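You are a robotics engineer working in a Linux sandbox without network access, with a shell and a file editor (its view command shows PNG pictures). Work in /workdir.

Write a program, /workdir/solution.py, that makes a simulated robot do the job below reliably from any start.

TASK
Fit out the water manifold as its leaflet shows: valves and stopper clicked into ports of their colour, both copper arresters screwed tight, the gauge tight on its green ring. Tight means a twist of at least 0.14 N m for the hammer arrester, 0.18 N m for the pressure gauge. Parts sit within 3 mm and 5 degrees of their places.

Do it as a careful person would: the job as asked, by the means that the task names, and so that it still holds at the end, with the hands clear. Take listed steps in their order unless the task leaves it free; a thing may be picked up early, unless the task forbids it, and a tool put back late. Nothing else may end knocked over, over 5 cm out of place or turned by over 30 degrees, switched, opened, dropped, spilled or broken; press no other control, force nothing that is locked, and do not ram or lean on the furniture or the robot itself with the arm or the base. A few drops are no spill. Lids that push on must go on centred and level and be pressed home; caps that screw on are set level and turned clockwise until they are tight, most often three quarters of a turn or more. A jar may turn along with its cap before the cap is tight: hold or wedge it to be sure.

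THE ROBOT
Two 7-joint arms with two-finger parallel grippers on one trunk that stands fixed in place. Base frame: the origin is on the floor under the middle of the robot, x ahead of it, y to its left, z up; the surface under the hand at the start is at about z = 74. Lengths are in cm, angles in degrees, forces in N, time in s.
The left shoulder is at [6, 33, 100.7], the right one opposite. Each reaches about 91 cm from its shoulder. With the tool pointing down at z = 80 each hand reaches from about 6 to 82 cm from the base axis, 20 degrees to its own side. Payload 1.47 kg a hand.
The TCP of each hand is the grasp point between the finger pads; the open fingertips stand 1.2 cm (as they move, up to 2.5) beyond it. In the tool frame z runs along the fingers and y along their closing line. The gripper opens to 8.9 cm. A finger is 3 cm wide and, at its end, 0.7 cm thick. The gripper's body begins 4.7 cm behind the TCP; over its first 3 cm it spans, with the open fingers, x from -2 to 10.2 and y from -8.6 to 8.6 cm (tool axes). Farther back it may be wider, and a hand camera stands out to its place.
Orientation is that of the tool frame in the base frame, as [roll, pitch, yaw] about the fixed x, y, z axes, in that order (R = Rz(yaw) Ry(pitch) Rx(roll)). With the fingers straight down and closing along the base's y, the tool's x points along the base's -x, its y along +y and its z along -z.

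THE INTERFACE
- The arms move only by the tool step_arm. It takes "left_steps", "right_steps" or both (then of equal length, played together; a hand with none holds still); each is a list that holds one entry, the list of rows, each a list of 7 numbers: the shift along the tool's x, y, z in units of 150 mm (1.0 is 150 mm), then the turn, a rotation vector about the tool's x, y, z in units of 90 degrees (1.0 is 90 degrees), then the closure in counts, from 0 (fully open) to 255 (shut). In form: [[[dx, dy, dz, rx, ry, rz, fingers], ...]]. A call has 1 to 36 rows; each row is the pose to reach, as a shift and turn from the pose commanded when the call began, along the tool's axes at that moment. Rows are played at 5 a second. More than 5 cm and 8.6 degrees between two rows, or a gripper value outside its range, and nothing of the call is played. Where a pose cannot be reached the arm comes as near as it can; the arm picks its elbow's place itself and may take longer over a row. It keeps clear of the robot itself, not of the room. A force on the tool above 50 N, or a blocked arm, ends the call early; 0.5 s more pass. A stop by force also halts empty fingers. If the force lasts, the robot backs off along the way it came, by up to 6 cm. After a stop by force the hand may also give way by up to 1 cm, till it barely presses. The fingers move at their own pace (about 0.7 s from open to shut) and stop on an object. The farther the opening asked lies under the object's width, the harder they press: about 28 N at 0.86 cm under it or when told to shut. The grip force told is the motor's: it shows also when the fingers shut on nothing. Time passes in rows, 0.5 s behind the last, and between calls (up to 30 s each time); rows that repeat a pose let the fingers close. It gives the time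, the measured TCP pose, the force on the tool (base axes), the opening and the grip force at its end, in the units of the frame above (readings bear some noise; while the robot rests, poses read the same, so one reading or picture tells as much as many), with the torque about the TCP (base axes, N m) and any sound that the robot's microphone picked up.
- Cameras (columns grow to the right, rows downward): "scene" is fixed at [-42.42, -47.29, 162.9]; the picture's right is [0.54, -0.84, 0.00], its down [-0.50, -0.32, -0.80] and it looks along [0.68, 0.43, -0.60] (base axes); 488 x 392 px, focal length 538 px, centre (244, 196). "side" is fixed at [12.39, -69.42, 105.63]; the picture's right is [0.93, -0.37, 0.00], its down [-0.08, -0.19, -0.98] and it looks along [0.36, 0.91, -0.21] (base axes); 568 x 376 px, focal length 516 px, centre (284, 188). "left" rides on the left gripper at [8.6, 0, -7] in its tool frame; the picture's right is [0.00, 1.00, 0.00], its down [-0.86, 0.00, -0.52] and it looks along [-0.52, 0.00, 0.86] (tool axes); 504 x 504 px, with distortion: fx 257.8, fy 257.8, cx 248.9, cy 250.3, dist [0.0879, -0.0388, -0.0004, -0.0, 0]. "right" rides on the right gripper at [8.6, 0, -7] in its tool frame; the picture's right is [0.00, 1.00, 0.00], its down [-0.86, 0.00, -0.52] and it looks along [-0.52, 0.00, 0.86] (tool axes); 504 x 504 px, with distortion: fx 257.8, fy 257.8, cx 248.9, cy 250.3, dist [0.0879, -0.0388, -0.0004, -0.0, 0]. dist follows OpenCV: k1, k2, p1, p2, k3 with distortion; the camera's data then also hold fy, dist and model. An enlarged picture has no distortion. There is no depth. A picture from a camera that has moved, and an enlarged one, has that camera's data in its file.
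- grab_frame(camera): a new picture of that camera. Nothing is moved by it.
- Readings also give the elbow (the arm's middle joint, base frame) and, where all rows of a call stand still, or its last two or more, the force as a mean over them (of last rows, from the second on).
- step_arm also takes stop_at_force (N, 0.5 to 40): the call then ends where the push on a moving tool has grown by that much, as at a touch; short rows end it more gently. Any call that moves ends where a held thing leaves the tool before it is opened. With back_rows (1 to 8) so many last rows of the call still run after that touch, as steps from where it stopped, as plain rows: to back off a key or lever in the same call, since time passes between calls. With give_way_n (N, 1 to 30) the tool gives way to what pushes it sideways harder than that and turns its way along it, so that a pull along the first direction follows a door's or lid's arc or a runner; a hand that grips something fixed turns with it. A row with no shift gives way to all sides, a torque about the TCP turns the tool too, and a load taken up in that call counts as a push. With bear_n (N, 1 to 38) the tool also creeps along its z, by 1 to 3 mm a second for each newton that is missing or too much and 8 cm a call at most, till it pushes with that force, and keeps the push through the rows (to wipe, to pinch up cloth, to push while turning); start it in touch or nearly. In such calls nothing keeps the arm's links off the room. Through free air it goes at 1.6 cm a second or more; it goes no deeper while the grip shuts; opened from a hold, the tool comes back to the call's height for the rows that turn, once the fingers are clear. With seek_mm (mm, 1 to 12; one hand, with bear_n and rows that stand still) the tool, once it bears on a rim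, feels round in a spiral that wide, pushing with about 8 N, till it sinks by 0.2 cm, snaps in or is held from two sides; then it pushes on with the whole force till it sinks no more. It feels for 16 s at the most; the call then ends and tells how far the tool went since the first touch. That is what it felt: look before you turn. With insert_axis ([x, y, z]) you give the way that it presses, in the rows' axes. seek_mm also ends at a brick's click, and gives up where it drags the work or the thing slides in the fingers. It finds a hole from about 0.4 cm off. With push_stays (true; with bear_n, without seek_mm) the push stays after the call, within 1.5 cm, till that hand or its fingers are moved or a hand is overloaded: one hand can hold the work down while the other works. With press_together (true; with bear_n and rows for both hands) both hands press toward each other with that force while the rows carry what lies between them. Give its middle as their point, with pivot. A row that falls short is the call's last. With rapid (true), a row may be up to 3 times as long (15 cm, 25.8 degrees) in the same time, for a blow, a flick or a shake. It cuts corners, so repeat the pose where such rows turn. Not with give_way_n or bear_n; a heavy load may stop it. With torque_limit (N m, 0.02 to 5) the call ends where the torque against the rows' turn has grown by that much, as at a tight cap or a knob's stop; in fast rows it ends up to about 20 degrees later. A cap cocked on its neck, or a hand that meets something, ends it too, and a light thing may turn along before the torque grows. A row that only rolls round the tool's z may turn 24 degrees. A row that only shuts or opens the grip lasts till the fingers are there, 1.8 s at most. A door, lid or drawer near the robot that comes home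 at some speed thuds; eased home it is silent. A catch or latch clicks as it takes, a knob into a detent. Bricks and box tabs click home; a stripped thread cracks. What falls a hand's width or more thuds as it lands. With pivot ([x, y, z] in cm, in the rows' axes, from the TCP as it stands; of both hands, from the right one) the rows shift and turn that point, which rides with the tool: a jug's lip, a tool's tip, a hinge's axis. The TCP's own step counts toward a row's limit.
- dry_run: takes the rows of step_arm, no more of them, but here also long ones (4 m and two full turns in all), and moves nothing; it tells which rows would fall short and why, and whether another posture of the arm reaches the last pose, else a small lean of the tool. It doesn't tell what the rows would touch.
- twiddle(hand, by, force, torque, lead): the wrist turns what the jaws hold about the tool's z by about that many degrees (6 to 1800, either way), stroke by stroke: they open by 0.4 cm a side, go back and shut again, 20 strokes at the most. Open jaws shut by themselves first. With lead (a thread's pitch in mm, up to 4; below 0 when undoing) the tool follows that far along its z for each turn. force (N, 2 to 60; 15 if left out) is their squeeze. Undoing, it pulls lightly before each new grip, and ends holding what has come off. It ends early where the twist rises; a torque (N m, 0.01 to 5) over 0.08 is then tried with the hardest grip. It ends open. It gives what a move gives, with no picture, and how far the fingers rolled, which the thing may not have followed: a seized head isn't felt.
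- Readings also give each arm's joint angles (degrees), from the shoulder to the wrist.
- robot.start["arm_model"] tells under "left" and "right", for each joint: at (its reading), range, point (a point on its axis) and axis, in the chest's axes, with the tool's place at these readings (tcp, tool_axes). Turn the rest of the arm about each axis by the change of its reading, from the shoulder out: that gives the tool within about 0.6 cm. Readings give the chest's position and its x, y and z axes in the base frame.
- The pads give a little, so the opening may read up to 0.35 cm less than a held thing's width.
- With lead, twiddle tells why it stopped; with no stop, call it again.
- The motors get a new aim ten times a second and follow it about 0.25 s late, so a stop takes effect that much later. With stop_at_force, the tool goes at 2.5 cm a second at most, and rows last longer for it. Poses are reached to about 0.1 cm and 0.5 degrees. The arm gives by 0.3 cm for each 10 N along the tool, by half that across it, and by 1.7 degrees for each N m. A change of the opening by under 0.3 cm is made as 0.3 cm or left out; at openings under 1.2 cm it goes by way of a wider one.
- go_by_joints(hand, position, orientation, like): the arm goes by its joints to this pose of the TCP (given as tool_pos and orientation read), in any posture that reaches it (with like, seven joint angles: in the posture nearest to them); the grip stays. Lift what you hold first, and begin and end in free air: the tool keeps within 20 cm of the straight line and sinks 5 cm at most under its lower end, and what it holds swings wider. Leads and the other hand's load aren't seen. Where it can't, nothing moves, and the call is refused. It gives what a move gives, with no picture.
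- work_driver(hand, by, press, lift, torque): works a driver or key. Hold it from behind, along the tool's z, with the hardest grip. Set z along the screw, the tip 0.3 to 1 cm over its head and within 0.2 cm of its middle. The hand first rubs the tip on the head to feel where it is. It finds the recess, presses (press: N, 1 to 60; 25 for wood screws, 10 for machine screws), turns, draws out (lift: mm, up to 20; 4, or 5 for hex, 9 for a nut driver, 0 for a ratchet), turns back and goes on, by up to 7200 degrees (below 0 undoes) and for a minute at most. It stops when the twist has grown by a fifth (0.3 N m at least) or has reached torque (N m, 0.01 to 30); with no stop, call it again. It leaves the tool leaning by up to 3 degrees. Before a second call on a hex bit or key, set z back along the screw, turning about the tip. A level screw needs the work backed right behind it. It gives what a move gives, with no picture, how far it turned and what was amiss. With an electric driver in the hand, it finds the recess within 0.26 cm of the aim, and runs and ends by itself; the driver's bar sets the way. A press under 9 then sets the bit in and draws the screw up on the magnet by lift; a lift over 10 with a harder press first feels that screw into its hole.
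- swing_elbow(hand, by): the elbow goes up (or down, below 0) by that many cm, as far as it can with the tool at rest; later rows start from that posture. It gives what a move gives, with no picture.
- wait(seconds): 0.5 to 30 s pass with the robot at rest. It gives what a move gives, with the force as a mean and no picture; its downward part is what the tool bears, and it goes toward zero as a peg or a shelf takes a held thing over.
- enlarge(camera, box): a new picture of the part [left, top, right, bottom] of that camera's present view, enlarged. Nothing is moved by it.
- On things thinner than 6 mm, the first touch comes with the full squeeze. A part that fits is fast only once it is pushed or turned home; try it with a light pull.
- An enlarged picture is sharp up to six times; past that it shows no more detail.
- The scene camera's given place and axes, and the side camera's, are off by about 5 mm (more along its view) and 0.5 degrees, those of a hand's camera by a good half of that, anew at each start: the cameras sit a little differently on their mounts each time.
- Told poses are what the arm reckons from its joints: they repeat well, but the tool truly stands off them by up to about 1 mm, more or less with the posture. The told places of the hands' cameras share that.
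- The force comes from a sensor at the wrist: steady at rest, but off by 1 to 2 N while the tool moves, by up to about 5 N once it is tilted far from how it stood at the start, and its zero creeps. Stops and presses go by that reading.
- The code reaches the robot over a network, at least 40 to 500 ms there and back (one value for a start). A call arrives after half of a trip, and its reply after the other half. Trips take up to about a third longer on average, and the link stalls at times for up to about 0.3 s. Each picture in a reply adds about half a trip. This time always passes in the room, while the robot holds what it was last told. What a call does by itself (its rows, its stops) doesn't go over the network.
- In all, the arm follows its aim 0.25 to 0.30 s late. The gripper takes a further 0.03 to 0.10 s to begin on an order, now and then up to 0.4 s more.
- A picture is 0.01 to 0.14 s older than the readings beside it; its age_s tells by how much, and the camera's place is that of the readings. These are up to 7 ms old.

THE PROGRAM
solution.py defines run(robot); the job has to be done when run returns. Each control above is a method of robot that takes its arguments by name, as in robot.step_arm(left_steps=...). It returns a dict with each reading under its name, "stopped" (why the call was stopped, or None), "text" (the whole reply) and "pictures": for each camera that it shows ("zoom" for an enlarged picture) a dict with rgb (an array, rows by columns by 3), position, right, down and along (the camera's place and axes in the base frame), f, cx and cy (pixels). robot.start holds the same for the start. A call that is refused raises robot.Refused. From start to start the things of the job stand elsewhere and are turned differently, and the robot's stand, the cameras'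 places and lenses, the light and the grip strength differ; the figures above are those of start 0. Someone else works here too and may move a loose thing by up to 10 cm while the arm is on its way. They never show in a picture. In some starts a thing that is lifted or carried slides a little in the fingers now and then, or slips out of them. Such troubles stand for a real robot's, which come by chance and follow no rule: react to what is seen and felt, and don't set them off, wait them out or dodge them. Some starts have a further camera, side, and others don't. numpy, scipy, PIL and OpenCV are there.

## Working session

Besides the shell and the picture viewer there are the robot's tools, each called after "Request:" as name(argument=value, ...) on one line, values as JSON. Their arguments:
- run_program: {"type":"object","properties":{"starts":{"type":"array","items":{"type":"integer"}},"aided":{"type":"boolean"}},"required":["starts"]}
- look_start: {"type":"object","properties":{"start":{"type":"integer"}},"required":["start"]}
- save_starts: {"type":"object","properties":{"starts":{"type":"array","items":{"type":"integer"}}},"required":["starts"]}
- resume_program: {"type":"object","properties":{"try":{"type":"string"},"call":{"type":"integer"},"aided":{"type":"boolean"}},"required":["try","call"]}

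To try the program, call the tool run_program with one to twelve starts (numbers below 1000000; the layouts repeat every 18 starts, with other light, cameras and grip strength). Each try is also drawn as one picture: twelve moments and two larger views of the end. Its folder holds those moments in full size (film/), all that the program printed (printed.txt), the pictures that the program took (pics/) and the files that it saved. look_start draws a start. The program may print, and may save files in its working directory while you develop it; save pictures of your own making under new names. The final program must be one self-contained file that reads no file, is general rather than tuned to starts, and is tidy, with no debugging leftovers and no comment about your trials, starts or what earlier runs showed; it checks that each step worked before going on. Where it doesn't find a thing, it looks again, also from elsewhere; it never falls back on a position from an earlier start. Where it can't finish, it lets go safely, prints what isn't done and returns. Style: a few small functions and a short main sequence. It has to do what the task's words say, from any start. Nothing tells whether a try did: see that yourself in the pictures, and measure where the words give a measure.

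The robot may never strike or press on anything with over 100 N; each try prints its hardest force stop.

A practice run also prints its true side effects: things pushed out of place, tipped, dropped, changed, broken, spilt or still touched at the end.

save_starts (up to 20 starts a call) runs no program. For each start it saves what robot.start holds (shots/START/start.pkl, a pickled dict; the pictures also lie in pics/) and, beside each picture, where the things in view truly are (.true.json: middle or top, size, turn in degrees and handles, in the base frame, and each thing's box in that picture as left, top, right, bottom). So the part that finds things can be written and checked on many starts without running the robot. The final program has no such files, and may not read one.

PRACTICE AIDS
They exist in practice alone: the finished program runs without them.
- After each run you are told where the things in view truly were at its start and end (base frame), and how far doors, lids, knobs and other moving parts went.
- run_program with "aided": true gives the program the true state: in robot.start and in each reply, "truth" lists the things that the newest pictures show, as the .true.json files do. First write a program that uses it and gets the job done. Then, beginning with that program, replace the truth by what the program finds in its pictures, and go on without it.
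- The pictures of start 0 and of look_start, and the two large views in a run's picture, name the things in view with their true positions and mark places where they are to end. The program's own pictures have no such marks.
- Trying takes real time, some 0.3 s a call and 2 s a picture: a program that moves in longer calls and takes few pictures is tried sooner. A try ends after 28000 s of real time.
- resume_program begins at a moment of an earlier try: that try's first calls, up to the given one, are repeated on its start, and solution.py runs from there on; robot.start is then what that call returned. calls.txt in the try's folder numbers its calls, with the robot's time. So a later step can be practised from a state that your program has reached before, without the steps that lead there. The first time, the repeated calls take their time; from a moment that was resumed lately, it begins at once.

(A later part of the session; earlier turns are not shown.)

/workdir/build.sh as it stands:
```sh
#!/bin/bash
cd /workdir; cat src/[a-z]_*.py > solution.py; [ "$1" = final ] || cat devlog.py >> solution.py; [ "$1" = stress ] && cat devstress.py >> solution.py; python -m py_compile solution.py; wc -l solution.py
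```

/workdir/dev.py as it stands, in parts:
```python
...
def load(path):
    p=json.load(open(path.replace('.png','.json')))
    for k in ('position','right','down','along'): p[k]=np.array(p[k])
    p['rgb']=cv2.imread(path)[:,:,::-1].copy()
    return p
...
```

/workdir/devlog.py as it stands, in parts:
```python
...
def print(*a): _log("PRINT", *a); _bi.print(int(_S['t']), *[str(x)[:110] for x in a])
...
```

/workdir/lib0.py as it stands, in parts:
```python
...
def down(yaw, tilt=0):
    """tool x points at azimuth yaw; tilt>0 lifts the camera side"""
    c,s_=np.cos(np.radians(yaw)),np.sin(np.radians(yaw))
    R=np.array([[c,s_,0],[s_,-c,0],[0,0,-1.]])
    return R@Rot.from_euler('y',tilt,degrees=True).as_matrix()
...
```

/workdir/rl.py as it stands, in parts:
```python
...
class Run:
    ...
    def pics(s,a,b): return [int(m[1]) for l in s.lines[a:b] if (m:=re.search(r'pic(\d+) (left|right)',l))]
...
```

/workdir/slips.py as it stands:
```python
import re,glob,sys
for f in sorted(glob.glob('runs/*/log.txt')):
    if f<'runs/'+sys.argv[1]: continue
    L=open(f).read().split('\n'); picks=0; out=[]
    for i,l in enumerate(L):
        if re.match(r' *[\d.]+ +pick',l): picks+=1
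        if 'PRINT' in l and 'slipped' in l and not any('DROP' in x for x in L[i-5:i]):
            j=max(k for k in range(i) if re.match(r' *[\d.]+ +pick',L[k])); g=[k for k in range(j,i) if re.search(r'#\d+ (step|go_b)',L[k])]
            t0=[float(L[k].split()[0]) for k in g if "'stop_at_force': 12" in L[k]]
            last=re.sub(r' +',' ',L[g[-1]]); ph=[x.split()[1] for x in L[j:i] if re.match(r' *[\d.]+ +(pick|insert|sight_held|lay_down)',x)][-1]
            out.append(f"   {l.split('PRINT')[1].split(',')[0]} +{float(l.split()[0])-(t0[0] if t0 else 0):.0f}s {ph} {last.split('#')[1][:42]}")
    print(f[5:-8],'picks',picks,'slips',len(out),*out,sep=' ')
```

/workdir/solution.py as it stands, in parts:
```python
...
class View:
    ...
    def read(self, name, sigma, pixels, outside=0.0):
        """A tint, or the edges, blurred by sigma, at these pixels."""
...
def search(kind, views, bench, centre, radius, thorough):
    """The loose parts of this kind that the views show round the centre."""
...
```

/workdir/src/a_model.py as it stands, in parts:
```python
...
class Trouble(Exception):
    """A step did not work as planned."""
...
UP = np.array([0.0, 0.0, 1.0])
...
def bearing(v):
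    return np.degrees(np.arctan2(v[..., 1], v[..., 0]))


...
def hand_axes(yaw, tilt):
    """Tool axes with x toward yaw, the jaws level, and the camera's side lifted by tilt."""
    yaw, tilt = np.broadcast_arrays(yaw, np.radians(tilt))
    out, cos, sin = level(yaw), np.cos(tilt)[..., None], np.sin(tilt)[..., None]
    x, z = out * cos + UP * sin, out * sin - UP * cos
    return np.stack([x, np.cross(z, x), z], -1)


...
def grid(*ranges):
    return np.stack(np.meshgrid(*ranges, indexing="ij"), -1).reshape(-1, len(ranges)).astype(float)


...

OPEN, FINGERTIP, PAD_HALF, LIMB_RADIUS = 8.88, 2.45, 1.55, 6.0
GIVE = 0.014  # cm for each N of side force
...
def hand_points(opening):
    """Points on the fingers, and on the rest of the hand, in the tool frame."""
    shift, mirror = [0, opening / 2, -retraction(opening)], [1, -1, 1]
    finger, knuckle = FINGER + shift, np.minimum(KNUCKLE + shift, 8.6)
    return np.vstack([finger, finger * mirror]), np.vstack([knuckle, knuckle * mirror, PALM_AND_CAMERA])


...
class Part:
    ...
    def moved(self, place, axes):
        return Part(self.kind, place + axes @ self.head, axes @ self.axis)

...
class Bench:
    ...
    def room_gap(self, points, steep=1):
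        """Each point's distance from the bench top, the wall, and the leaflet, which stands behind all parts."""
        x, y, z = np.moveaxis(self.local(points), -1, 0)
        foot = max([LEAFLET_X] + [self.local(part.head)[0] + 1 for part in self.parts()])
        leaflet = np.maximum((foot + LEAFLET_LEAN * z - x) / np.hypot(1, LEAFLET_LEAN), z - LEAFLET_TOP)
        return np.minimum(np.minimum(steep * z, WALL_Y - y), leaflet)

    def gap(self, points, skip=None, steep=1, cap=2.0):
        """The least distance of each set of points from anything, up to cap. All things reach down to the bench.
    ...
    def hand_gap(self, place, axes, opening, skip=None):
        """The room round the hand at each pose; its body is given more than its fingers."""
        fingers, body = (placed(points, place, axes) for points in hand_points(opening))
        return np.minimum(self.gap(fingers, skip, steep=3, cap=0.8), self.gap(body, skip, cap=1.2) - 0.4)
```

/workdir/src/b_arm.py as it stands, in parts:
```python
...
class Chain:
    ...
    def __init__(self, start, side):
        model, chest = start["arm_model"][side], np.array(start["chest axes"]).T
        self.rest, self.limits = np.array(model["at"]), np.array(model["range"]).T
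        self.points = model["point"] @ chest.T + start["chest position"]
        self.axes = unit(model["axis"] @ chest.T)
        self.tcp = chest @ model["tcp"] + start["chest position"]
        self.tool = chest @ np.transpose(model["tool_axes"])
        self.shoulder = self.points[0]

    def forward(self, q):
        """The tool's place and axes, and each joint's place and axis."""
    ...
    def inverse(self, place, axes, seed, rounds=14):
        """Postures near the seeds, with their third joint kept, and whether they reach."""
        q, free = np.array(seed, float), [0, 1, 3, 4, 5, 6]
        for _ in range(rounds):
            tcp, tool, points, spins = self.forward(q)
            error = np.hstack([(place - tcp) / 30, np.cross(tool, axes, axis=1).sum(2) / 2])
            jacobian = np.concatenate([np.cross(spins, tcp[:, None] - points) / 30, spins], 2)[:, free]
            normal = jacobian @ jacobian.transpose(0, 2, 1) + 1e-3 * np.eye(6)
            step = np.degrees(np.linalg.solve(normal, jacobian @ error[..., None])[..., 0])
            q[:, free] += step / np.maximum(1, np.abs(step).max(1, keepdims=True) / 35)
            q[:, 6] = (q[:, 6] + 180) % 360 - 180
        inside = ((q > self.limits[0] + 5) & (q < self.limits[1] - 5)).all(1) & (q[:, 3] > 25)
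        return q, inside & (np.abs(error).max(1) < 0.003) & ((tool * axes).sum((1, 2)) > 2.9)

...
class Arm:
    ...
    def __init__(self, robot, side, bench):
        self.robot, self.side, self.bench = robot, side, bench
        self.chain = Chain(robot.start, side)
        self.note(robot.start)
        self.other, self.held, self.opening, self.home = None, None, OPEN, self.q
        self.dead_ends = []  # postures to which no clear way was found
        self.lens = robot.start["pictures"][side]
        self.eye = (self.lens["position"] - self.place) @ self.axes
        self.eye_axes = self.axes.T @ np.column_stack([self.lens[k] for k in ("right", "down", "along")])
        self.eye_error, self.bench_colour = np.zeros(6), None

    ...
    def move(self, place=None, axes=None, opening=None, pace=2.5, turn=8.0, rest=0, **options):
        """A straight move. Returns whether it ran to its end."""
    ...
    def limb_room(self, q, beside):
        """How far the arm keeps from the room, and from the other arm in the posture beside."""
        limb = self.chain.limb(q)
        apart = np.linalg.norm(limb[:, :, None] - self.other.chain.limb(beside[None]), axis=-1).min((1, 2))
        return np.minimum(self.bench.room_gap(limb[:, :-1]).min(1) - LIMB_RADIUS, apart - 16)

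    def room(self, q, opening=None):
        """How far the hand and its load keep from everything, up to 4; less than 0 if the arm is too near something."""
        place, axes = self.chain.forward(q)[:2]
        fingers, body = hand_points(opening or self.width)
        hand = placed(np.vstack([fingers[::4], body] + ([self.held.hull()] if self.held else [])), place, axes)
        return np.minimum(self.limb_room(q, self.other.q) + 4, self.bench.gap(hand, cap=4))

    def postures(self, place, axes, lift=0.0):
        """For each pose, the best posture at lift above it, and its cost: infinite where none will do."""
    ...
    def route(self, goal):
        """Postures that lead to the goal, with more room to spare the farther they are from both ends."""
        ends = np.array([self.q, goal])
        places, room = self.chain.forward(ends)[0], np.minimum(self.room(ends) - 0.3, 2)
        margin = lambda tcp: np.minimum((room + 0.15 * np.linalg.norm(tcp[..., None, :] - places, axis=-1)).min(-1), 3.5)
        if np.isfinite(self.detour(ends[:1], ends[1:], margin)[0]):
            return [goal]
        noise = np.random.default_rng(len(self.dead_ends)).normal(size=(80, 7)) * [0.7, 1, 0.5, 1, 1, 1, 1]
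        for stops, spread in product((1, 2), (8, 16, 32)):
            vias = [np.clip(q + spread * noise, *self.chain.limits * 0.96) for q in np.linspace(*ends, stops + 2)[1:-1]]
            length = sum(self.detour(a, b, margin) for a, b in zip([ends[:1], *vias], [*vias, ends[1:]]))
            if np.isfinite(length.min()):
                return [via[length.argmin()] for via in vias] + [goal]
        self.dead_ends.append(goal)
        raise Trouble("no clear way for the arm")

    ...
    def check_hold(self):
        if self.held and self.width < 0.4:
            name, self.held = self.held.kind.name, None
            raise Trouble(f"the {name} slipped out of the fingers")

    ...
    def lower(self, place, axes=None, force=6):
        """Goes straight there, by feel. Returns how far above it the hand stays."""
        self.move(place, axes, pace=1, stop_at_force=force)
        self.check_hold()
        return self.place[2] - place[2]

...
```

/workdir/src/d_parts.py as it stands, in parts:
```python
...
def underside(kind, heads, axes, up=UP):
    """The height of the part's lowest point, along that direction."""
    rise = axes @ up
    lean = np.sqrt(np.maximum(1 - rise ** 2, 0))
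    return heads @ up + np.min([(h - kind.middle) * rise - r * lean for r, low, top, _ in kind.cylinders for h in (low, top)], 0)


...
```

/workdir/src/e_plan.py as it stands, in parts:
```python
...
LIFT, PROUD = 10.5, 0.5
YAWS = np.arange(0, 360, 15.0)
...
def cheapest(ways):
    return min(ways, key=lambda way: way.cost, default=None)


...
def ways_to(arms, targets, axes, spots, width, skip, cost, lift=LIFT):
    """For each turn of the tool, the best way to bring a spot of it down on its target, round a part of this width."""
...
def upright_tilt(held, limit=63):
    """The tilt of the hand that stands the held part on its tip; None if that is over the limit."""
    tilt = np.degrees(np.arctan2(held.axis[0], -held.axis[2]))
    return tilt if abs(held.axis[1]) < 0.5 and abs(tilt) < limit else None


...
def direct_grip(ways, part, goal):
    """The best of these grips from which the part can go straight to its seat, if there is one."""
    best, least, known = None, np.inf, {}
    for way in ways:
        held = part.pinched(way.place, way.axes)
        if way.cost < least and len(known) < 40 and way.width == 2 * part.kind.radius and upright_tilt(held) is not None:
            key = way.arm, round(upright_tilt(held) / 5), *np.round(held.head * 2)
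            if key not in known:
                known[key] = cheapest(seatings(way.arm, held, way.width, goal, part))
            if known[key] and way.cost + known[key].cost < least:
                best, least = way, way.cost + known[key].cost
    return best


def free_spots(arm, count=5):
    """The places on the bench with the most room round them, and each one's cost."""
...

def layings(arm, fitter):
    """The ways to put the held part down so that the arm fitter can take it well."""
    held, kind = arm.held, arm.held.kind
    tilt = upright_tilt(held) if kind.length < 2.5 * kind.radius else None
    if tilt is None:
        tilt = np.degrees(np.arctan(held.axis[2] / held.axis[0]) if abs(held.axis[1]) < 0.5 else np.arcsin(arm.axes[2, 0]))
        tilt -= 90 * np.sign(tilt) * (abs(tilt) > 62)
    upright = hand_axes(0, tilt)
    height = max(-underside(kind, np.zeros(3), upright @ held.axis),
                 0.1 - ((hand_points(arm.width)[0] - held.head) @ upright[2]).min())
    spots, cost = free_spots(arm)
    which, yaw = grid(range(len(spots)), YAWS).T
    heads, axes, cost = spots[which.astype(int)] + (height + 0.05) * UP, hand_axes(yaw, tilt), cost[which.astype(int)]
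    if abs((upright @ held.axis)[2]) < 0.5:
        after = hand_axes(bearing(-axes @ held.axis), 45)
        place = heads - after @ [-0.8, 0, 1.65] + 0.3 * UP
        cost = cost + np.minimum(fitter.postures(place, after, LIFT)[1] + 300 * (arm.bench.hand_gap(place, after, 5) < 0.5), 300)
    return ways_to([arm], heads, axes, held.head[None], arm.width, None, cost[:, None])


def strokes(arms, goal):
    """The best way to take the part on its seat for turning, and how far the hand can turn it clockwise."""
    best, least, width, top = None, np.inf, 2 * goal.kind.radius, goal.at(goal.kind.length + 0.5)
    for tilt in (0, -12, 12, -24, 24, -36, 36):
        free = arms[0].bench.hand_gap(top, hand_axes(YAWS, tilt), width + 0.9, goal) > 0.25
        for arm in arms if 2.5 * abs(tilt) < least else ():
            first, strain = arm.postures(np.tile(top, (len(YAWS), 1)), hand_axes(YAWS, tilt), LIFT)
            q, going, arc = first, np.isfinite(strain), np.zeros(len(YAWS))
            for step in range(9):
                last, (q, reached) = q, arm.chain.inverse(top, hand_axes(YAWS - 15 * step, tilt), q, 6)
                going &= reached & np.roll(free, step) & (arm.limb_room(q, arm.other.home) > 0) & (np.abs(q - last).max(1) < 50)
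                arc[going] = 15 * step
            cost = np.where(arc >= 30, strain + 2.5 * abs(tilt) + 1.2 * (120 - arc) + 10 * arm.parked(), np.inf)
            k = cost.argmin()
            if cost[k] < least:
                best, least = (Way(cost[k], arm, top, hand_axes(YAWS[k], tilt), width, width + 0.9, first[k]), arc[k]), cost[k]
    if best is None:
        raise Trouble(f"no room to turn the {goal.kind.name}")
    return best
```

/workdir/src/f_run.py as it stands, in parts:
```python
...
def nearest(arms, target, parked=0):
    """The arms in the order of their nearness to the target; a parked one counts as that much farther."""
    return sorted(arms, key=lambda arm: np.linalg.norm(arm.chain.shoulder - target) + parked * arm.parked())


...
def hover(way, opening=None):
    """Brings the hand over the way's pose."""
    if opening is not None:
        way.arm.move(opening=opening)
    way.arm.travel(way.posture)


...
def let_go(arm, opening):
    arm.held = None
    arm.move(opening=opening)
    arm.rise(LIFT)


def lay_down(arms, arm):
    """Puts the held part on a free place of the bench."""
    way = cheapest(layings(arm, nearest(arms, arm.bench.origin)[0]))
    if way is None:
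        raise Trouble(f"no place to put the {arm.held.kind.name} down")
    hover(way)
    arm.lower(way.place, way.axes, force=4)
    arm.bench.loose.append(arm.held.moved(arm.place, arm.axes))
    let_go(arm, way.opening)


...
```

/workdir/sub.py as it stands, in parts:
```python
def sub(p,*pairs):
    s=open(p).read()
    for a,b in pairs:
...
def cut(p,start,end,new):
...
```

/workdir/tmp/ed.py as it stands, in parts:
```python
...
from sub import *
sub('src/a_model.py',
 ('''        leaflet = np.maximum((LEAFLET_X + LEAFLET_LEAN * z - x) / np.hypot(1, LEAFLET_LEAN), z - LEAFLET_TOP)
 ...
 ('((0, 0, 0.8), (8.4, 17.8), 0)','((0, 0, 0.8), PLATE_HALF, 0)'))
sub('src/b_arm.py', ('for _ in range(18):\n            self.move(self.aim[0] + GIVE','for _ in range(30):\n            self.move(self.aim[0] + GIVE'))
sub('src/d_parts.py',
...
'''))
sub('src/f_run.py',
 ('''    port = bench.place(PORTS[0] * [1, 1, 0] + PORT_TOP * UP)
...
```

```bash
cd /workdir; rm -rf tmp/src_v5; cp -r src tmp/src_v5; python - <<'E'
from sub import *
sub('src/a_model.py',("OPEN, FINGERTIP, PAD_HALF, LIMB_RADIUS = 8.88, 2.45, 1.55, 6.0","OPEN, FINGERTIP, PAD_HALF, LIMB_RADIUS = 8.88, 2.45, 1.55, 7.0"))
sub('src/b_arm.py',
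("""        self.rest, self.limits = np.array(model["at"]), np.array(model["range"]).T
""","""        self.rest, self.limits = np.array(model["at"]), np.array(model["range"], float).T + [[5], [-5]]
        self.limits[0, 1], self.limits[:, 3] = -55, (25, 169)  # beyond these the robot takes postures of its own
"""),
("""        self.shoulder = self.points[0]
""","""        self.shoulder = self.points[0]
        self.column = self.shoulder - np.outer([0, 8, 16], UP)
"""),
("""((q > self.limits[0] + 5) & (q < self.limits[1] - 5)).all(1) & (q[:, 3] > 25)""","""((q > self.limits[0]) & (q < self.limits[1])).all(1)"""),
("""        \"\"\"How far the arm keeps from the room, and from the other arm in the posture beside.\"\"\"
        limb = self.chain.limb(q)
        apart = np.linalg.norm(limb[:, :, None] - self.other.chain.limb(beside[None]), axis=-1).min((1, 2))
        return np.minimum(self.bench.room_gap(limb[:, :-1]).min(1) - LIMB_RADIUS, apart - 16)
""","""        \"\"\"How far the arm keeps from the room, from both columns, and from the other arm in the posture beside.\"\"\"
        limb, columns = self.chain.limb(q), np.vstack([self.chain.column, self.other.chain.column])
        apart = lambda balls, others: np.linalg.norm(balls[:, :, None] - others, axis=-1).min((1, 2))
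        return np.min([self.bench.room_gap(limb[:, :-1]).min(1) - LIMB_RADIUS, apart(limb[:, :-1], columns) - 13,
                       apart(limb, self.other.chain.limb(beside[None])) - 16], 0)
"""),
("""up to 4; less than 0 if the arm is too near something.""","""up to 4; none where the arm is too near something."""),
("""        return np.minimum(self.limb_room(q, self.other.q) + 4, self.bench.gap(hand, cap=4))
""","""        limb = self.limb_room(np.vstack([self.q, q]), self.other.q)
        return np.where(limb[1:] > min(limb[0], 0) - 0.3, self.bench.gap(hand, cap=4), -np.inf)
"""),
("*self.chain.limits * 0.96)","*self.chain.limits)"),
("postures to which no clear way was found","postures to which, or down from which, there was no way"),
("""        self.move(place, axes, pace=1, stop_at_force=force)
        self.check_hold()
""","""        above = self.q
        if self.move(place, axes, pace=1, stop_at_force=force) and self.place[2] > place[2] + 0.5:
            self.dead_ends.append(above)
        self.check_hold()
"""))
sub('src/e_plan.py',
("if way.cost < least and len(known)","if way.cost < min(least, ways[0].cost + 150) and len(known)"))
cut('src/e_plan.py','def layings(','def strokes(','''def laying_tilts(arm):
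    """Tilts of the hand for putting the held part down. The first stands a squat part up, and lays a long one flat."""
    held, kind = arm.held, arm.held.kind
    tilt = upright_tilt(held) if kind.length < 2.5 * kind.radius else None
    if tilt is None:
        tilt = np.degrees(np.arctan(held.axis[2] / held.axis[0]) if abs(held.axis[1]) < 0.5 else np.arcsin(arm.axes[2, 0]))
        tilt -= 90 * np.sign(tilt) * (abs(tilt) > 62)
    return sorted([tilt, *range(-35, 56, 10)], key=lambda other: abs(other - tilt))


def layings(arm, fitter, tilt):
    """The ways to put the held part down at this tilt, so that the arm fitter can take it well."""
    held, upright = arm.held, hand_axes(0, tilt)
    height = max(-underside(held.kind, np.zeros(3), upright @ held.axis),
                 0.1 - ((hand_points(arm.width)[0] - held.head) @ upright[2]).min())
    spots, cost = free_spots(arm)
    which, yaw = grid(range(len(spots)), YAWS).T
    heads, axes, cost = spots[which.astype(int)] + (height + 0.05) * UP, hand_axes(yaw, tilt), cost[which.astype(int)]
    if abs((upright @ held.axis)[2]) < 0.5:
        after = hand_axes(bearing(-axes @ held.axis), 45)
        place = heads - after @ [-0.8, 0, 1.65] + 0.3 * UP
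        cost = cost + np.minimum(fitter.postures(place, after, LIFT)[1] + 300 * (arm.bench.hand_gap(place, after, 5) < 0.5), 300)
    return ways_to([arm], heads, axes, held.head[None], arm.width, None, cost[:, None])


''')
sub('src/f_run.py',
("""    way = cheapest(layings(arm, nearest(arms, arm.bench.origin)[0]))
    if way is None:
        raise Trouble(f"no place to put the {arm.held.kind.name} down")
    hover(way)
    arm.lower(way.place, way.axes, force=4)
    arm.bench.loose.append(arm.held.moved(arm.place, arm.axes))
    let_go(arm, way.opening)
""","""    for tilt in laying_tilts(arm):
        if way := cheapest(layings(arm, nearest(arms, arm.bench.origin)[0], tilt)):
            hover(way)
            arm.lower(way.place, way.axes, force=4)
            arm.bench.loose.append(arm.held.moved(arm.place, arm.axes))
            return let_go(arm, way.opening)
    raise Trouble(f"no place to put the {arm.held.kind.name} down")
"""))
E
cat sub.py; python g1.py; cat t11.py | head -50
```

```text
def sub(p,*pairs):
    s=open(p).read()
    for a,b in pairs:
        assert s.count(a)==1,(p,a[:60],s.count(a)); s=s.replace(a,b)
    open(p,'w').write(s)
def cut(p,start,end,new):
    s=open(p).read(); a=s.index(start); b=s.index(end,a+1) if end else len(s); open(p,'w').write(s[:a]+new+s[b:])
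30 2 red  [14.35, 1.2, 1.34] 3.7s f2 n9 l c181 y-34 t5 o0.4 w3.5 room-0.02 route 1
31 0 red  [0.01, 8.6, 2.31] 1.0s f0 n4 l c67 y0 t0 o1.4 w5.0 room0.25 route 1
31 1 red  [-0.28, 4.27, 2.18] 0.7s f0 n4 l c67 y0 t0 o1.4 w4.9 room0.25 route 1
33 0 red  [0.08, 15.38, 2.06] 0.6s f0 n2 l c60 y0 t0 o0.8 w5.1 room0.25 route 1
33 2 red  [-0.44, 36.97, 1.35] 2.0s f0 n1 l c121 y-72 t-30 o1.4 w4.7 room0.59 route 2
40 6 blue [0.14, 0.33, 2.11] 7.4s f4 n4 l c144 y0 t0 o0.4 w4.9 room-0.17 route 1
40 6 blue [0.14, 10.33, 2.2] 8.9s f2 n1 l c131 y0 t0 o1.4 w4.9 room0.03 route 1
45 2 red  [0.39, 10.82, 1.7] 4.5s f2 n4 l c90 y0 t0 o1.4 w2.8 room-0.08 route 1
45 6 blue [0.39, 8.3, 1.7] 4.8s f0 n4 l c106 y0 t0 o1.4 w2.8 room0.25 route 1
32 0 red  [11.3, 34.5, 1.4] 1.5s f0 n11 l c155 y45 t15 o1.4 w2.4 room0.22 route 1
30 4 blue [-9.9, 6.7, 2.3] 0.6s f0 n26 l c95 y90 t0 o0.8 w2.8 room0.29 route 1
34 3 stop [0.2, 10, 2.02] 3.2s f4 n4 l c142 y0 t0 o0.4 w3.6 room-0.15 route 1
34 9 arre [0.3, 5, 2.05] 8.1s f4 n4 l c139 y0 t0 o0.4 w7.9 room-0.12 route 1
34 8 ring [0.3, 5, 1.2] 7.9s NONE
33 3 stop [-8.6, 0, 1.8] 2.4s f4 n84 l c129 y-173 t0 o0.4 w2.4 room-0.08 route 1
"""whole control flow on a kinematic stand-in with vision patched out"""
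import sys,os,pickle,numpy as np,copy
from scipy.spatial.transform import Rotation as Rot
import t9
n=int(sys.argv[1]); t9.world(n); loose,block,origin,yaw=pickle.load(open(f'tmp/w{n}.pkl','rb')); start=t9.get(n)['start']
src=open('solution.py').read(); os.makedirs(f'tmp/f{n}',exist_ok=True); os.chdir(f'tmp/f{n}'); G={}; exec(src,G); Part=G['Part']
K={k.name:k for k,_ in G['LEAFLET']}; world=[Part(K[k],h,a,s) for k,h,a,s in loose if s>.6]
class Fake:
    class Refused(Exception): pass
    def __init__(s): s.start=start; s.r=dict(start); s.ch={h:G['Chain'](start,h) for h in ('left','right')}; s.held=None; s.turn=0
    def pose(s,h): return np.array(s.r[h+'_tool_pos']),Rot.from_euler('xyz',s.r[h+'_orientation'],degrees=True).as_matrix()
    def put(s,h,p,R,q):
        if s.held and h==s.hh:
            p0,R0=s.pose(h); s.held.head=p+R@R0.T@(s.held.head-p0); s.held.axis=R@R0.T@s.held.axis
        s.r=dict(s.r,stopped=None,heard=None); s.r[h+'_tool_pos']=list(p); s.r[h+'_orientation']=Rot.from_matrix(R).as_euler('xyz',degrees=True).round(2).tolist(); s.r[h+'_joint angles']=list(q); return s.r
    def go_by_joints(s,hand,position,orientation,like):
        s.r['time']+=1.2+np.abs(np.array(like)-s.r[hand+'_joint angles']).max()/52
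        return s.put(hand,np.array(position),Rot.from_euler('xyz',orientation,degrees=True).as_matrix(),like)
    def step_arm(s,**k):
        h='left' if 'left_steps' in k else 'right'; rows=np.array(k[h+'_steps'][0]); row=rows[-1]; p,R=s.pose(h); s.r['time']+=.5+.2*len(rows)
        d=np.diff(np.vstack([np.zeros(7),rows]),axis=0); roll=np.abs(d[:,:5]).max()<1e-2
        assert len(rows)<=36 and np.linalg.norm(d[:,:3],axis=1).max()*15<5 and np.linalg.norm(d[:,3:6],axis=1).max()*90<(24 if roll else 8.6),rows
        p=p+R@row[:3]*15; R=R@Rot.from_rotvec(row[3:6]*90,degrees=True).as_matrix(); w=8.88*(1-row[6]/255)
        if k.get('stop_at_force')==4 and s.held and p[2]>79 and abs(s.held.axis[2])>.9: s.held.score=0; s.turn=0
        if k.get('stop_at_force')==3: p=p+[0,0,1.2]
        q,ok=s.ch[h].inverse(p[None],R[None],np.array([s.r[h+'_joint angles']],float),30)
        if not ok[0]: G['print']('UNREACHED',q[0].round())
        r=s.put(h,p,R,q[0])
        if w<.1 and r[h+'_width']>.1 and not s.held:
            c=[x for x in world if min(np.linalg.norm(x.at(t)-p) for t in (x.kind.hold,x.kind.length/2,x.kind.length))<2.8]
            s.held=min(c,key=lambda x:np.linalg.norm(x.head-p)) if c else None; s.hh=h
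        if w>.1 and s.held and h==s.hh: s.held=None
        r[h+'_width']=round(w if not s.held or h!=s.hh else s.held.kind.length if abs(s.held.axis@R[:,1])>.7 else 2*s.held.kind.radius,2)
        r[h+'_force']=[0,0,r[h+'_force'][2]+40] if abs(row[2]-.01)<.002 else [0,0,0]
        if 'torque_limit' in k:
            s.turn+=1
            if s.turn>3: r['stopped']='torque'
        r[h+'_ft_torque']=[0,0,.3*(abs(np.linalg.norm(row[3:6])*90-1)<.01)]
        return r
    def enlarge(s,camera,box): return dict(pictures=dict(zoom=start['pictures'][camera]))
def fm(v,b): b.origin=origin.copy() if b.origin is None else b.origin; b.yaw=yaw; return True
def ts(v,b,c,r,th=False):
    near=lambda p,r:np.hypot(*(p.head-c)[:2])<r
    b.loose=[p for p in b.loose if not near(p,r)]+[copy.copy(p) for p in world if p.score and near(p,r)]
def fb(v,b): b.block=[G['Solid'](*x) for x in block]
G.update(View=lambda *a:None,find_manifold=fm,calibrate=lambda *a:None,bench_colour=lambda *a:None,take_stock=ts,find_block=fb,sight_again=lambda *a:True,sight_held=lambda a:a.other.look_across(a.held.moved(a.place,a.axes).head,5),seated=lambda a,g,p:p<.5)
G['run'](Fake())
```

```bash
cd /workdir; python - <<'E'
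import json,glob
t=json.load(open('shots/48/pics/000_scene.true.json'))
items=t if isinstance(t,list) else t['things']
for x in items[:4]: print(x)
E
grep -h "stock" runs/027_start48/log.txt | cut -c1-150 | head -13; ls runs | grep -E "^0(1[5-9]|2[0-7])" | tr '\n' ' '
```

```text
{'name': 'sealing ring', 'centre': [22.5, 3.1, 74.4], 'size': [2.7, 2.6, 0.8], 'yaw': 116.0, 'tilt': 0, 'foot_top_z': [74.0, 74.8], 'box': [227, 291, 242, 306]}
{'name': 'valve cartridge', 'centre': [23.3, 0.6, 75.3], 'size': [2.9, 2.9, 4.6], 'yaw': -26.0, 'tilt': 90, 'foot_top_z': [73.5, 77.2], 'box': [239, 287, 262, 314]}
{'name': 'valve cartridge', 'centre': [35.3, 36.5, 75.3], 'size': [2.9, 2.9, 4.6], 'yaw': -74.0, 'tilt': 78, 'foot_top_z': [73.4, 77.2], 'box': [129, 174, 152, 190]}
{'name': 'valve cartridge', 'centre': [38.8, -6.0, 76.2], 'size': [2.9, 2.9, 4.6], 'yaw': -38.0, 'tilt': 90, 'foot_top_z': [74.8, 77.7], 'box': [308, 247, 335, 264]}
 119.8    stock <gauge [ -1.   -25.77   3.45] [ 0.01 -0.05  1.  ] 0.66 err[0.07 0.12 0.08] tilt3/0>
 119.8    stock <ring [-23.53  -6.56   0.44] [ 0.01 -0.01  1.  ] 0.85 err[-0.03  0.    0.04] tilt1/0>
 119.8    stock <red valve [-12.94 -23.38   1.43] [ 0.35  0.94 -0.03] 0.76 err[ 0.13 -0.08  0.07] tilt91/90>
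 119.8    stock <arrester [-15.82  -9.33   1.32] [-0.53  0.85 -0.03] 0.81 err[-0.07 -0.03  0.04] tilt92/90>
 119.8    stock <blue valve [-6.57 -5.64  4.59] [0.01 0.03 1.  ] 0.76 err[ 0.01 -0.04  0.05] tilt2/0>
 119.8    stock <blue valve [-25.22  21.02   1.42] [ 0.46 -0.89 -0.01] 0.73 err[-0.06  0.06  0.03] tilt90/90>
 119.8    stock <red valve [-11.18  28.23   1.54] [-0.29  0.93  0.21] 0.72 err[-0.03  0.02 -0.07] tilt78/78>
 119.8    stock <arrester [-10.9   -1.57   1.31] [-0.18 -0.98  0.  ] 0.72 err[0.06 0.03 0.01] tilt90/90>
 119.8    stock <stopper [-21.18 -25.76   1.09] [0.96 0.28 0.02] 0.71 err[ 0.04 -0.02 -0.13] tilt89/90>
 119.8    stock <blue valve [-23.29 -10.37   1.4 ] [-0.43 -0.9   0.01] 0.71 err[ 0.02 -0.02  0.08] tilt89/90>
 119.8    stock <red valve [-16.7   31.31   1.55] [0.96 0.19 0.22] 0.69 err[-0.03 -0.01 -0.06] tilt78/78>
 119.8    stock <blue valve [ -8.29 -14.82   2.23] [-0.79  0.62  0.01] 0.68 err[ 0.03 -0.06  0.02] tilt89/90>
 119.8    stock <ring [-14.41 -38.43   5.78] [ 0.25 -0.53  0.81] 0.50 err[  9.05 -31.88   5.38] tilt36/0>
015_start3 016_start18 016_start19 016_start20 016_start21 016_start22 016_start23 016_start24 016_start25 016_start26 017_start19 017_start20 017_start21 017_start27 018_start19 018_start21 018_start23 019_start23 020_start19 020_start21 020_start22 020_start23 020_start24 021_start18 021_start19 021_start21 021_start22 021_start23 021_start24 022_start20 022_start23 022_start25 022_start26 022_start27 022_start28 022_start29 022_start34 023_start30 023_start31 023_start32 023_start33 023_start35 023_start37 023_start40 023_start45 023_start52 025_start34 026_start34 027_start48 027_start49 027_start50 027_start51 027_start53 027_start54 027_start55 027_start57 027_start63 027_start70 
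```

```bash
cd /workdir; nproc; python - <<'E'
s=open('t11.py').read()
a=s.index('import t9'); b=s.index("src=open(")
s=s[:a]+'''import re,glob
n=int(sys.argv[1]); nums=lambda s:np.array([float(x) for x in re.findall(r'-?\\d+\\.?\\d*(?:e-?\\d+)?',s)])
for f in sorted(glob.glob('runs/02[1-7]_start*/log.txt'))[::-1]:
    L=open(f).read().split('\\n'); st=[l for l in L if ' stock <' in l]
    if int(re.search(r'start(\\d+)',f)[1])%18!=n: continue
    o=nums([l for l in L if '= origin' in l][0].split('origin')[1]); origin,yaw=o[:3],0.
    loose=[(re.search(r'<([a-z ]+) \\[',l)[1],origin+v[:3],v[3:6]/np.linalg.norm(v[3:6]),v[6]) for l in st for v in [nums(l.split('<')[1])] if v[6]>.58]
    if len(loose)==12: break
else: sys.exit(f'{n} no world')
loose=[(k,h,a,.8) for k,h,a,_ in loose]; block=[(origin+[-17.7,8.85,2.1],0,(5,11.2),0)]; start=pickle.load(open(f'shots/{n}/start.pkl','rb'))
'''+s[b:].replace("open('solution.py')","open(os.environ.get('SOL','solution.py'))").replace("f'tmp/f{n}'","f'tmp/f{n}{os.environ.get(\"TAG\",\"\")}'")
open('t15.py','w').write(s)
E
cat > all15.sh <<'E'
#!/bin/bash
# all15.sh [SOL] [TAG]: kinematic control-flow check on all layouts
export SOL=${1:-solution.py} TAG=$2 OMP_NUM_THREADS=1 OPENBLAS_NUM_THREADS=1
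seq 0 17 | xargs -P $(nproc) -I{} sh -c 'python t15.py {} > tmp/t15_{}$TAG.txt 2>&1'
for n in $(seq 0 17); do echo "$n picks $(grep -c " pick <" tmp/f$n$TAG/log.txt) legs $(grep -c "go_b" tmp/f$n$TAG/log.txt) $(cat tmp/t15_$n$TAG.txt | cut -c1-90 | sed 's/pics.*cpu/cpu/; s/real.*//' | tr '\n' '|' | cut -c1-330)"; done
E
chmod +x all15.sh; cat tmp/src_v5/[a-z]_*.py devlog.py > tmp/old.py; ./build.sh; time ./all15.sh
```

```text
2
1482 solution.py
0 picks 18 legs 169 135 red valve, attempt 1: no clear way for the arm|145 red valve, attempt 2: no clear way for the arm|717 END fitted 12 cpu 55 |
1 picks 18 legs 171 736 END fitted 12 cpu 33 |
2 picks 14 legs 141 636 END fitted 12 cpu 26 |
3 picks 15 legs 153 667 END fitted 12 cpu 24 |
4 picks 16 legs 149 678 END fitted 12 cpu 26 |
5 picks 15 legs 145 642 END fitted 12 cpu 33 |
6 picks 19 legs 152 715 END fitted 12 cpu 26 |
7 picks 16 legs 148 673 END fitted 12 cpu 28 |
8 picks 13 legs 148 641 END fitted 12 cpu 23 |
9 picks 15 legs 140 337 UNREACHED [ 52.  25.   0. 169.  47. -59.  14.]|652 END fitted 12 cpu 23 |
10 picks 17 legs 140 671 END fitted 12 cpu 25 |
11 picks 13 legs 130 585 END fitted 12 cpu 24 |
12 picks 15 legs 150 655 END fitted 12 cpu 27 |
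13 picks 16 legs 167 704 END fitted 12 cpu 26 |
14 picks 19 legs 174 158 red valve, attempt 1: no clear way for the arm|743 END fitted 12 cpu 32 |
15 picks 14 legs 151 378 blue valve, attempt 1: there is no way to take the blue valve the right way round|648 END fitted 12 cpu 49 |
16 picks 17 legs 153 333 UNREACHED [-31.  23.  35. 134.  64. -10. 106.]|722 END fitted 12 cpu 38 |
17 picks  legs  17 no world|grep: tmp/f17/log.txt: No such file or directory
grep: tmp/f17/log.txt: No such file or directory

real	9m1.550s
user	8m32.963s
sys	0m17.245s
```

```bash
cd /workdir; f(){ awk -v a=$2 -v b=$3 '$1+0>=a && $1+0<=b' tmp/f$1/log.txt | grep -E "pick <|PRINT|lay_down|= \[|= <(left|right)" | sed -E 's/ +/ /g; s/\[ /[/g; s/, /,/g; s/ valve//' | cut -c1-200; echo; }; f 0 125 175; f 14 150 180; f 15 270 400;  f 16 322 334
```

```text
 128.2 = [0] (3.9s)
 128.2 = [0] (4.3s)
 131.7 = [11]<left c24 [-14.47 33. 3.13] yaw-41 tilt-30 w4.7/6.1 q[-4,-4,0,138,-22,70,-33]> (0.3s)
 131.7 = <right c104 [-16.03 31.4 3.29] yaw49 tilt50 w2.8/4.2 q[68,50,0,75,-66,16,78]> (0.0s)
 131.7 pick <right c104 [-16.03 31.4 3.29] yaw49 tilt50 w2.8/4.2 q[68,50,0,75,-66,16,78]> <red [-15.49 32.02 1.6 ] [-0.64 -0.74 0.21] 0.80>
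 135.6 PRINT red,attempt 1: no clear way for the arm
 141.3 = [11]<left c24 [-14.47 33. 3.13] yaw-41 tilt-30 w4.7/6.1 q[-4,-4,0,138,-22,70,-33]> (0.3s)
 141.3 = <right c125 [-16.03 31.4 3.29] yaw49 tilt50 w2.8/4.2 q[96,56,-35,81,12,4,25]> (0.1s)
 141.3 pick <right c125 [-16.03 31.4 3.29] yaw49 tilt50 w2.8/4.2 q[96,56,-35,81,12,4,25]> <red [-15.49 32.02 1.6 ] [-0.64 -0.74 0.21] 0.80>
 145.4 PRINT red,attempt 2: no clear way for the arm
 151.1 = [10]<left c24 [-14.47 33. 3.13] yaw-41 tilt-30 w4.7/6.1 q[-4,-4,0,138,-22,70,-33]> (0.3s)
 151.1 pick <left c24 [-14.47 33. 3.13] yaw-41 tilt-30 w4.7/6.1 q[-4,-4,0,138,-22,70,-33]> <red [-15.49 32.02 1.6 ] [-0.64 -0.74 0.21] 0.80>
 162.5 lay_down left

 154.5 = [19]<left c9 [-11.23 28.37 2.91] yaw-49 tilt-15 w4.7/6.1 q[-11,-19,0,151,-16,56,-50]> (0.3s)
 154.5 = <right c126 [-13.21 27.2 2.99] yaw41 tilt50 w2.8/4.2 q[96,56,-35,77,-17,13,60]> (0.0s)
 154.5 pick <right c126 [-13.21 27.2 2.99] yaw41 tilt50 w2.8/4.2 q[96,56,-35,77,-17,13,60]> <red [-12.59 27.74 1.32] [-0.75 -0.66 0. ] 0.80>
 158.6 PRINT red,attempt 1: no clear way for the arm
 170.7 = [18]<left c9 [-11.23 28.37 2.91] yaw-49 tilt-15 w4.7/6.1 q[-11,-19,0,151,-16,56,-50]> (0.3s)
 170.7 pick <left c9 [-11.23 28.37 2.91] yaw-49 tilt-15 w4.7/6.1 q[-11,-19,0,151,-16,56,-50]> <red [-12.59 27.74 1.32] [-0.75 -0.66 0. ] 0.80>

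 279.3 = [109]<left c-0 [-20.88 -6.28 2.57] yaw-103 tilt0 w4.7/6.1 q[41,4,0,129,0,47,-62]> (0.4s)
 279.3 = <left c77 [-23.08 -5.76 3.08] yaw-13 tilt50 w2.8/3.6 q[72,10,0,153,73,-43,-21]> (0.8s)
 279.3 pick <left c77 [-23.08 -5.76 3.08] yaw-13 tilt50 w2.8/3.6 q[72,10,0,153,73,-43,-21]> <blue [-22.28 -5.95 1.41] [-0.97 0.23 -0.01] 0.80>
 314.1 = [0] (4.4s)
 317.3 = [33]<left c0 [1.85 24.46 2.72] yaw50 tilt0 w2.8/4.2 q[-1,24,0,101,0,55,49]> (0.4s)
 317.3 = <left c36 [2.12 24.78 3.16] yaw-130 tilt15 w2.8/4.2 q[-6,33,0,85,11,73,-140]> (0.2s)
 317.3 pick <left c36 [2.12 24.78 3.16] yaw-130 tilt15 w2.8/4.2 q[-6,33,0,85,11,73,-140]> <blue [1.8 24.4 1.55] [0.63 0.75 0.21] 0.80>
 356.3 = [0] (4.2s)
 357.9 = [0] (4.4s)
 359.5 = [0] (4.2s)
 361.0 = [0] (4.4s)
 362.6 = [6]<left c150 [-11.97 6.2 3.8 ] yaw-19 tilt45 w4.7/5.1 q[26,-1,0,161,13,-26,-6]> (4.5s)
 362.6 pick <left c150 [-11.97 6.2 3.8 ] yaw-19 tilt45 w4.7/5.1 q[26,-1,0,161,13,-26,-6]> <blue [-10.84 7.34 1.4 ] [0.32 0.95 -0. ] 0.80>
 371.4 lay_down left
 378.1 PRINT blue,attempt 1: there is no way to take the blue valve the right way round
 386.6 = [81]<right c-0 [-22.25 -28.72 2.6 ] yaw120 tilt0 w4.7/6.1 q[23,-13,0,148,0,45,-97]> (0.3s)
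 386.6 = <right c27 [-20.55 -27.74 3.23] yaw30 tilt-40 w2.8/4.2 q[25,21,0,106,-3,93,-4]> (0.6s)
 386.6 pick <right c27 [-20.55 -27.74 3.23] yaw30 tilt-40 w2.8/4.2 q[25,21,0,106,-3,93,-4]> <blue [-21. -28. 1.45] [0.87 0.5 -0. ] 0.80>

 325.7 = [38]<left c9 [-11.6 27.45 3.04] yaw-95 tilt-15 w4.7/6.1 q[1,18,0,111,-19,52,-82]> (0.2s)
 325.7 = <left c81 [-13.21 28.02 3.28] yaw175 tilt-30 w2.8/4.2 q[-39,6,35,141,19,5,152]> (0.1s)
 325.7 pick <left c81 [-13.21 28.02 3.28] yaw175 tilt-30 w2.8/4.2 q[-39,6,35,141,19,5,152]> <blue [-13. 28. 1.45] [-1. 0.09 0. ] 0.80>
 333.4 PRINT UNREACHED [-31. 23. 35. 134. 64. -10. 106.]
```

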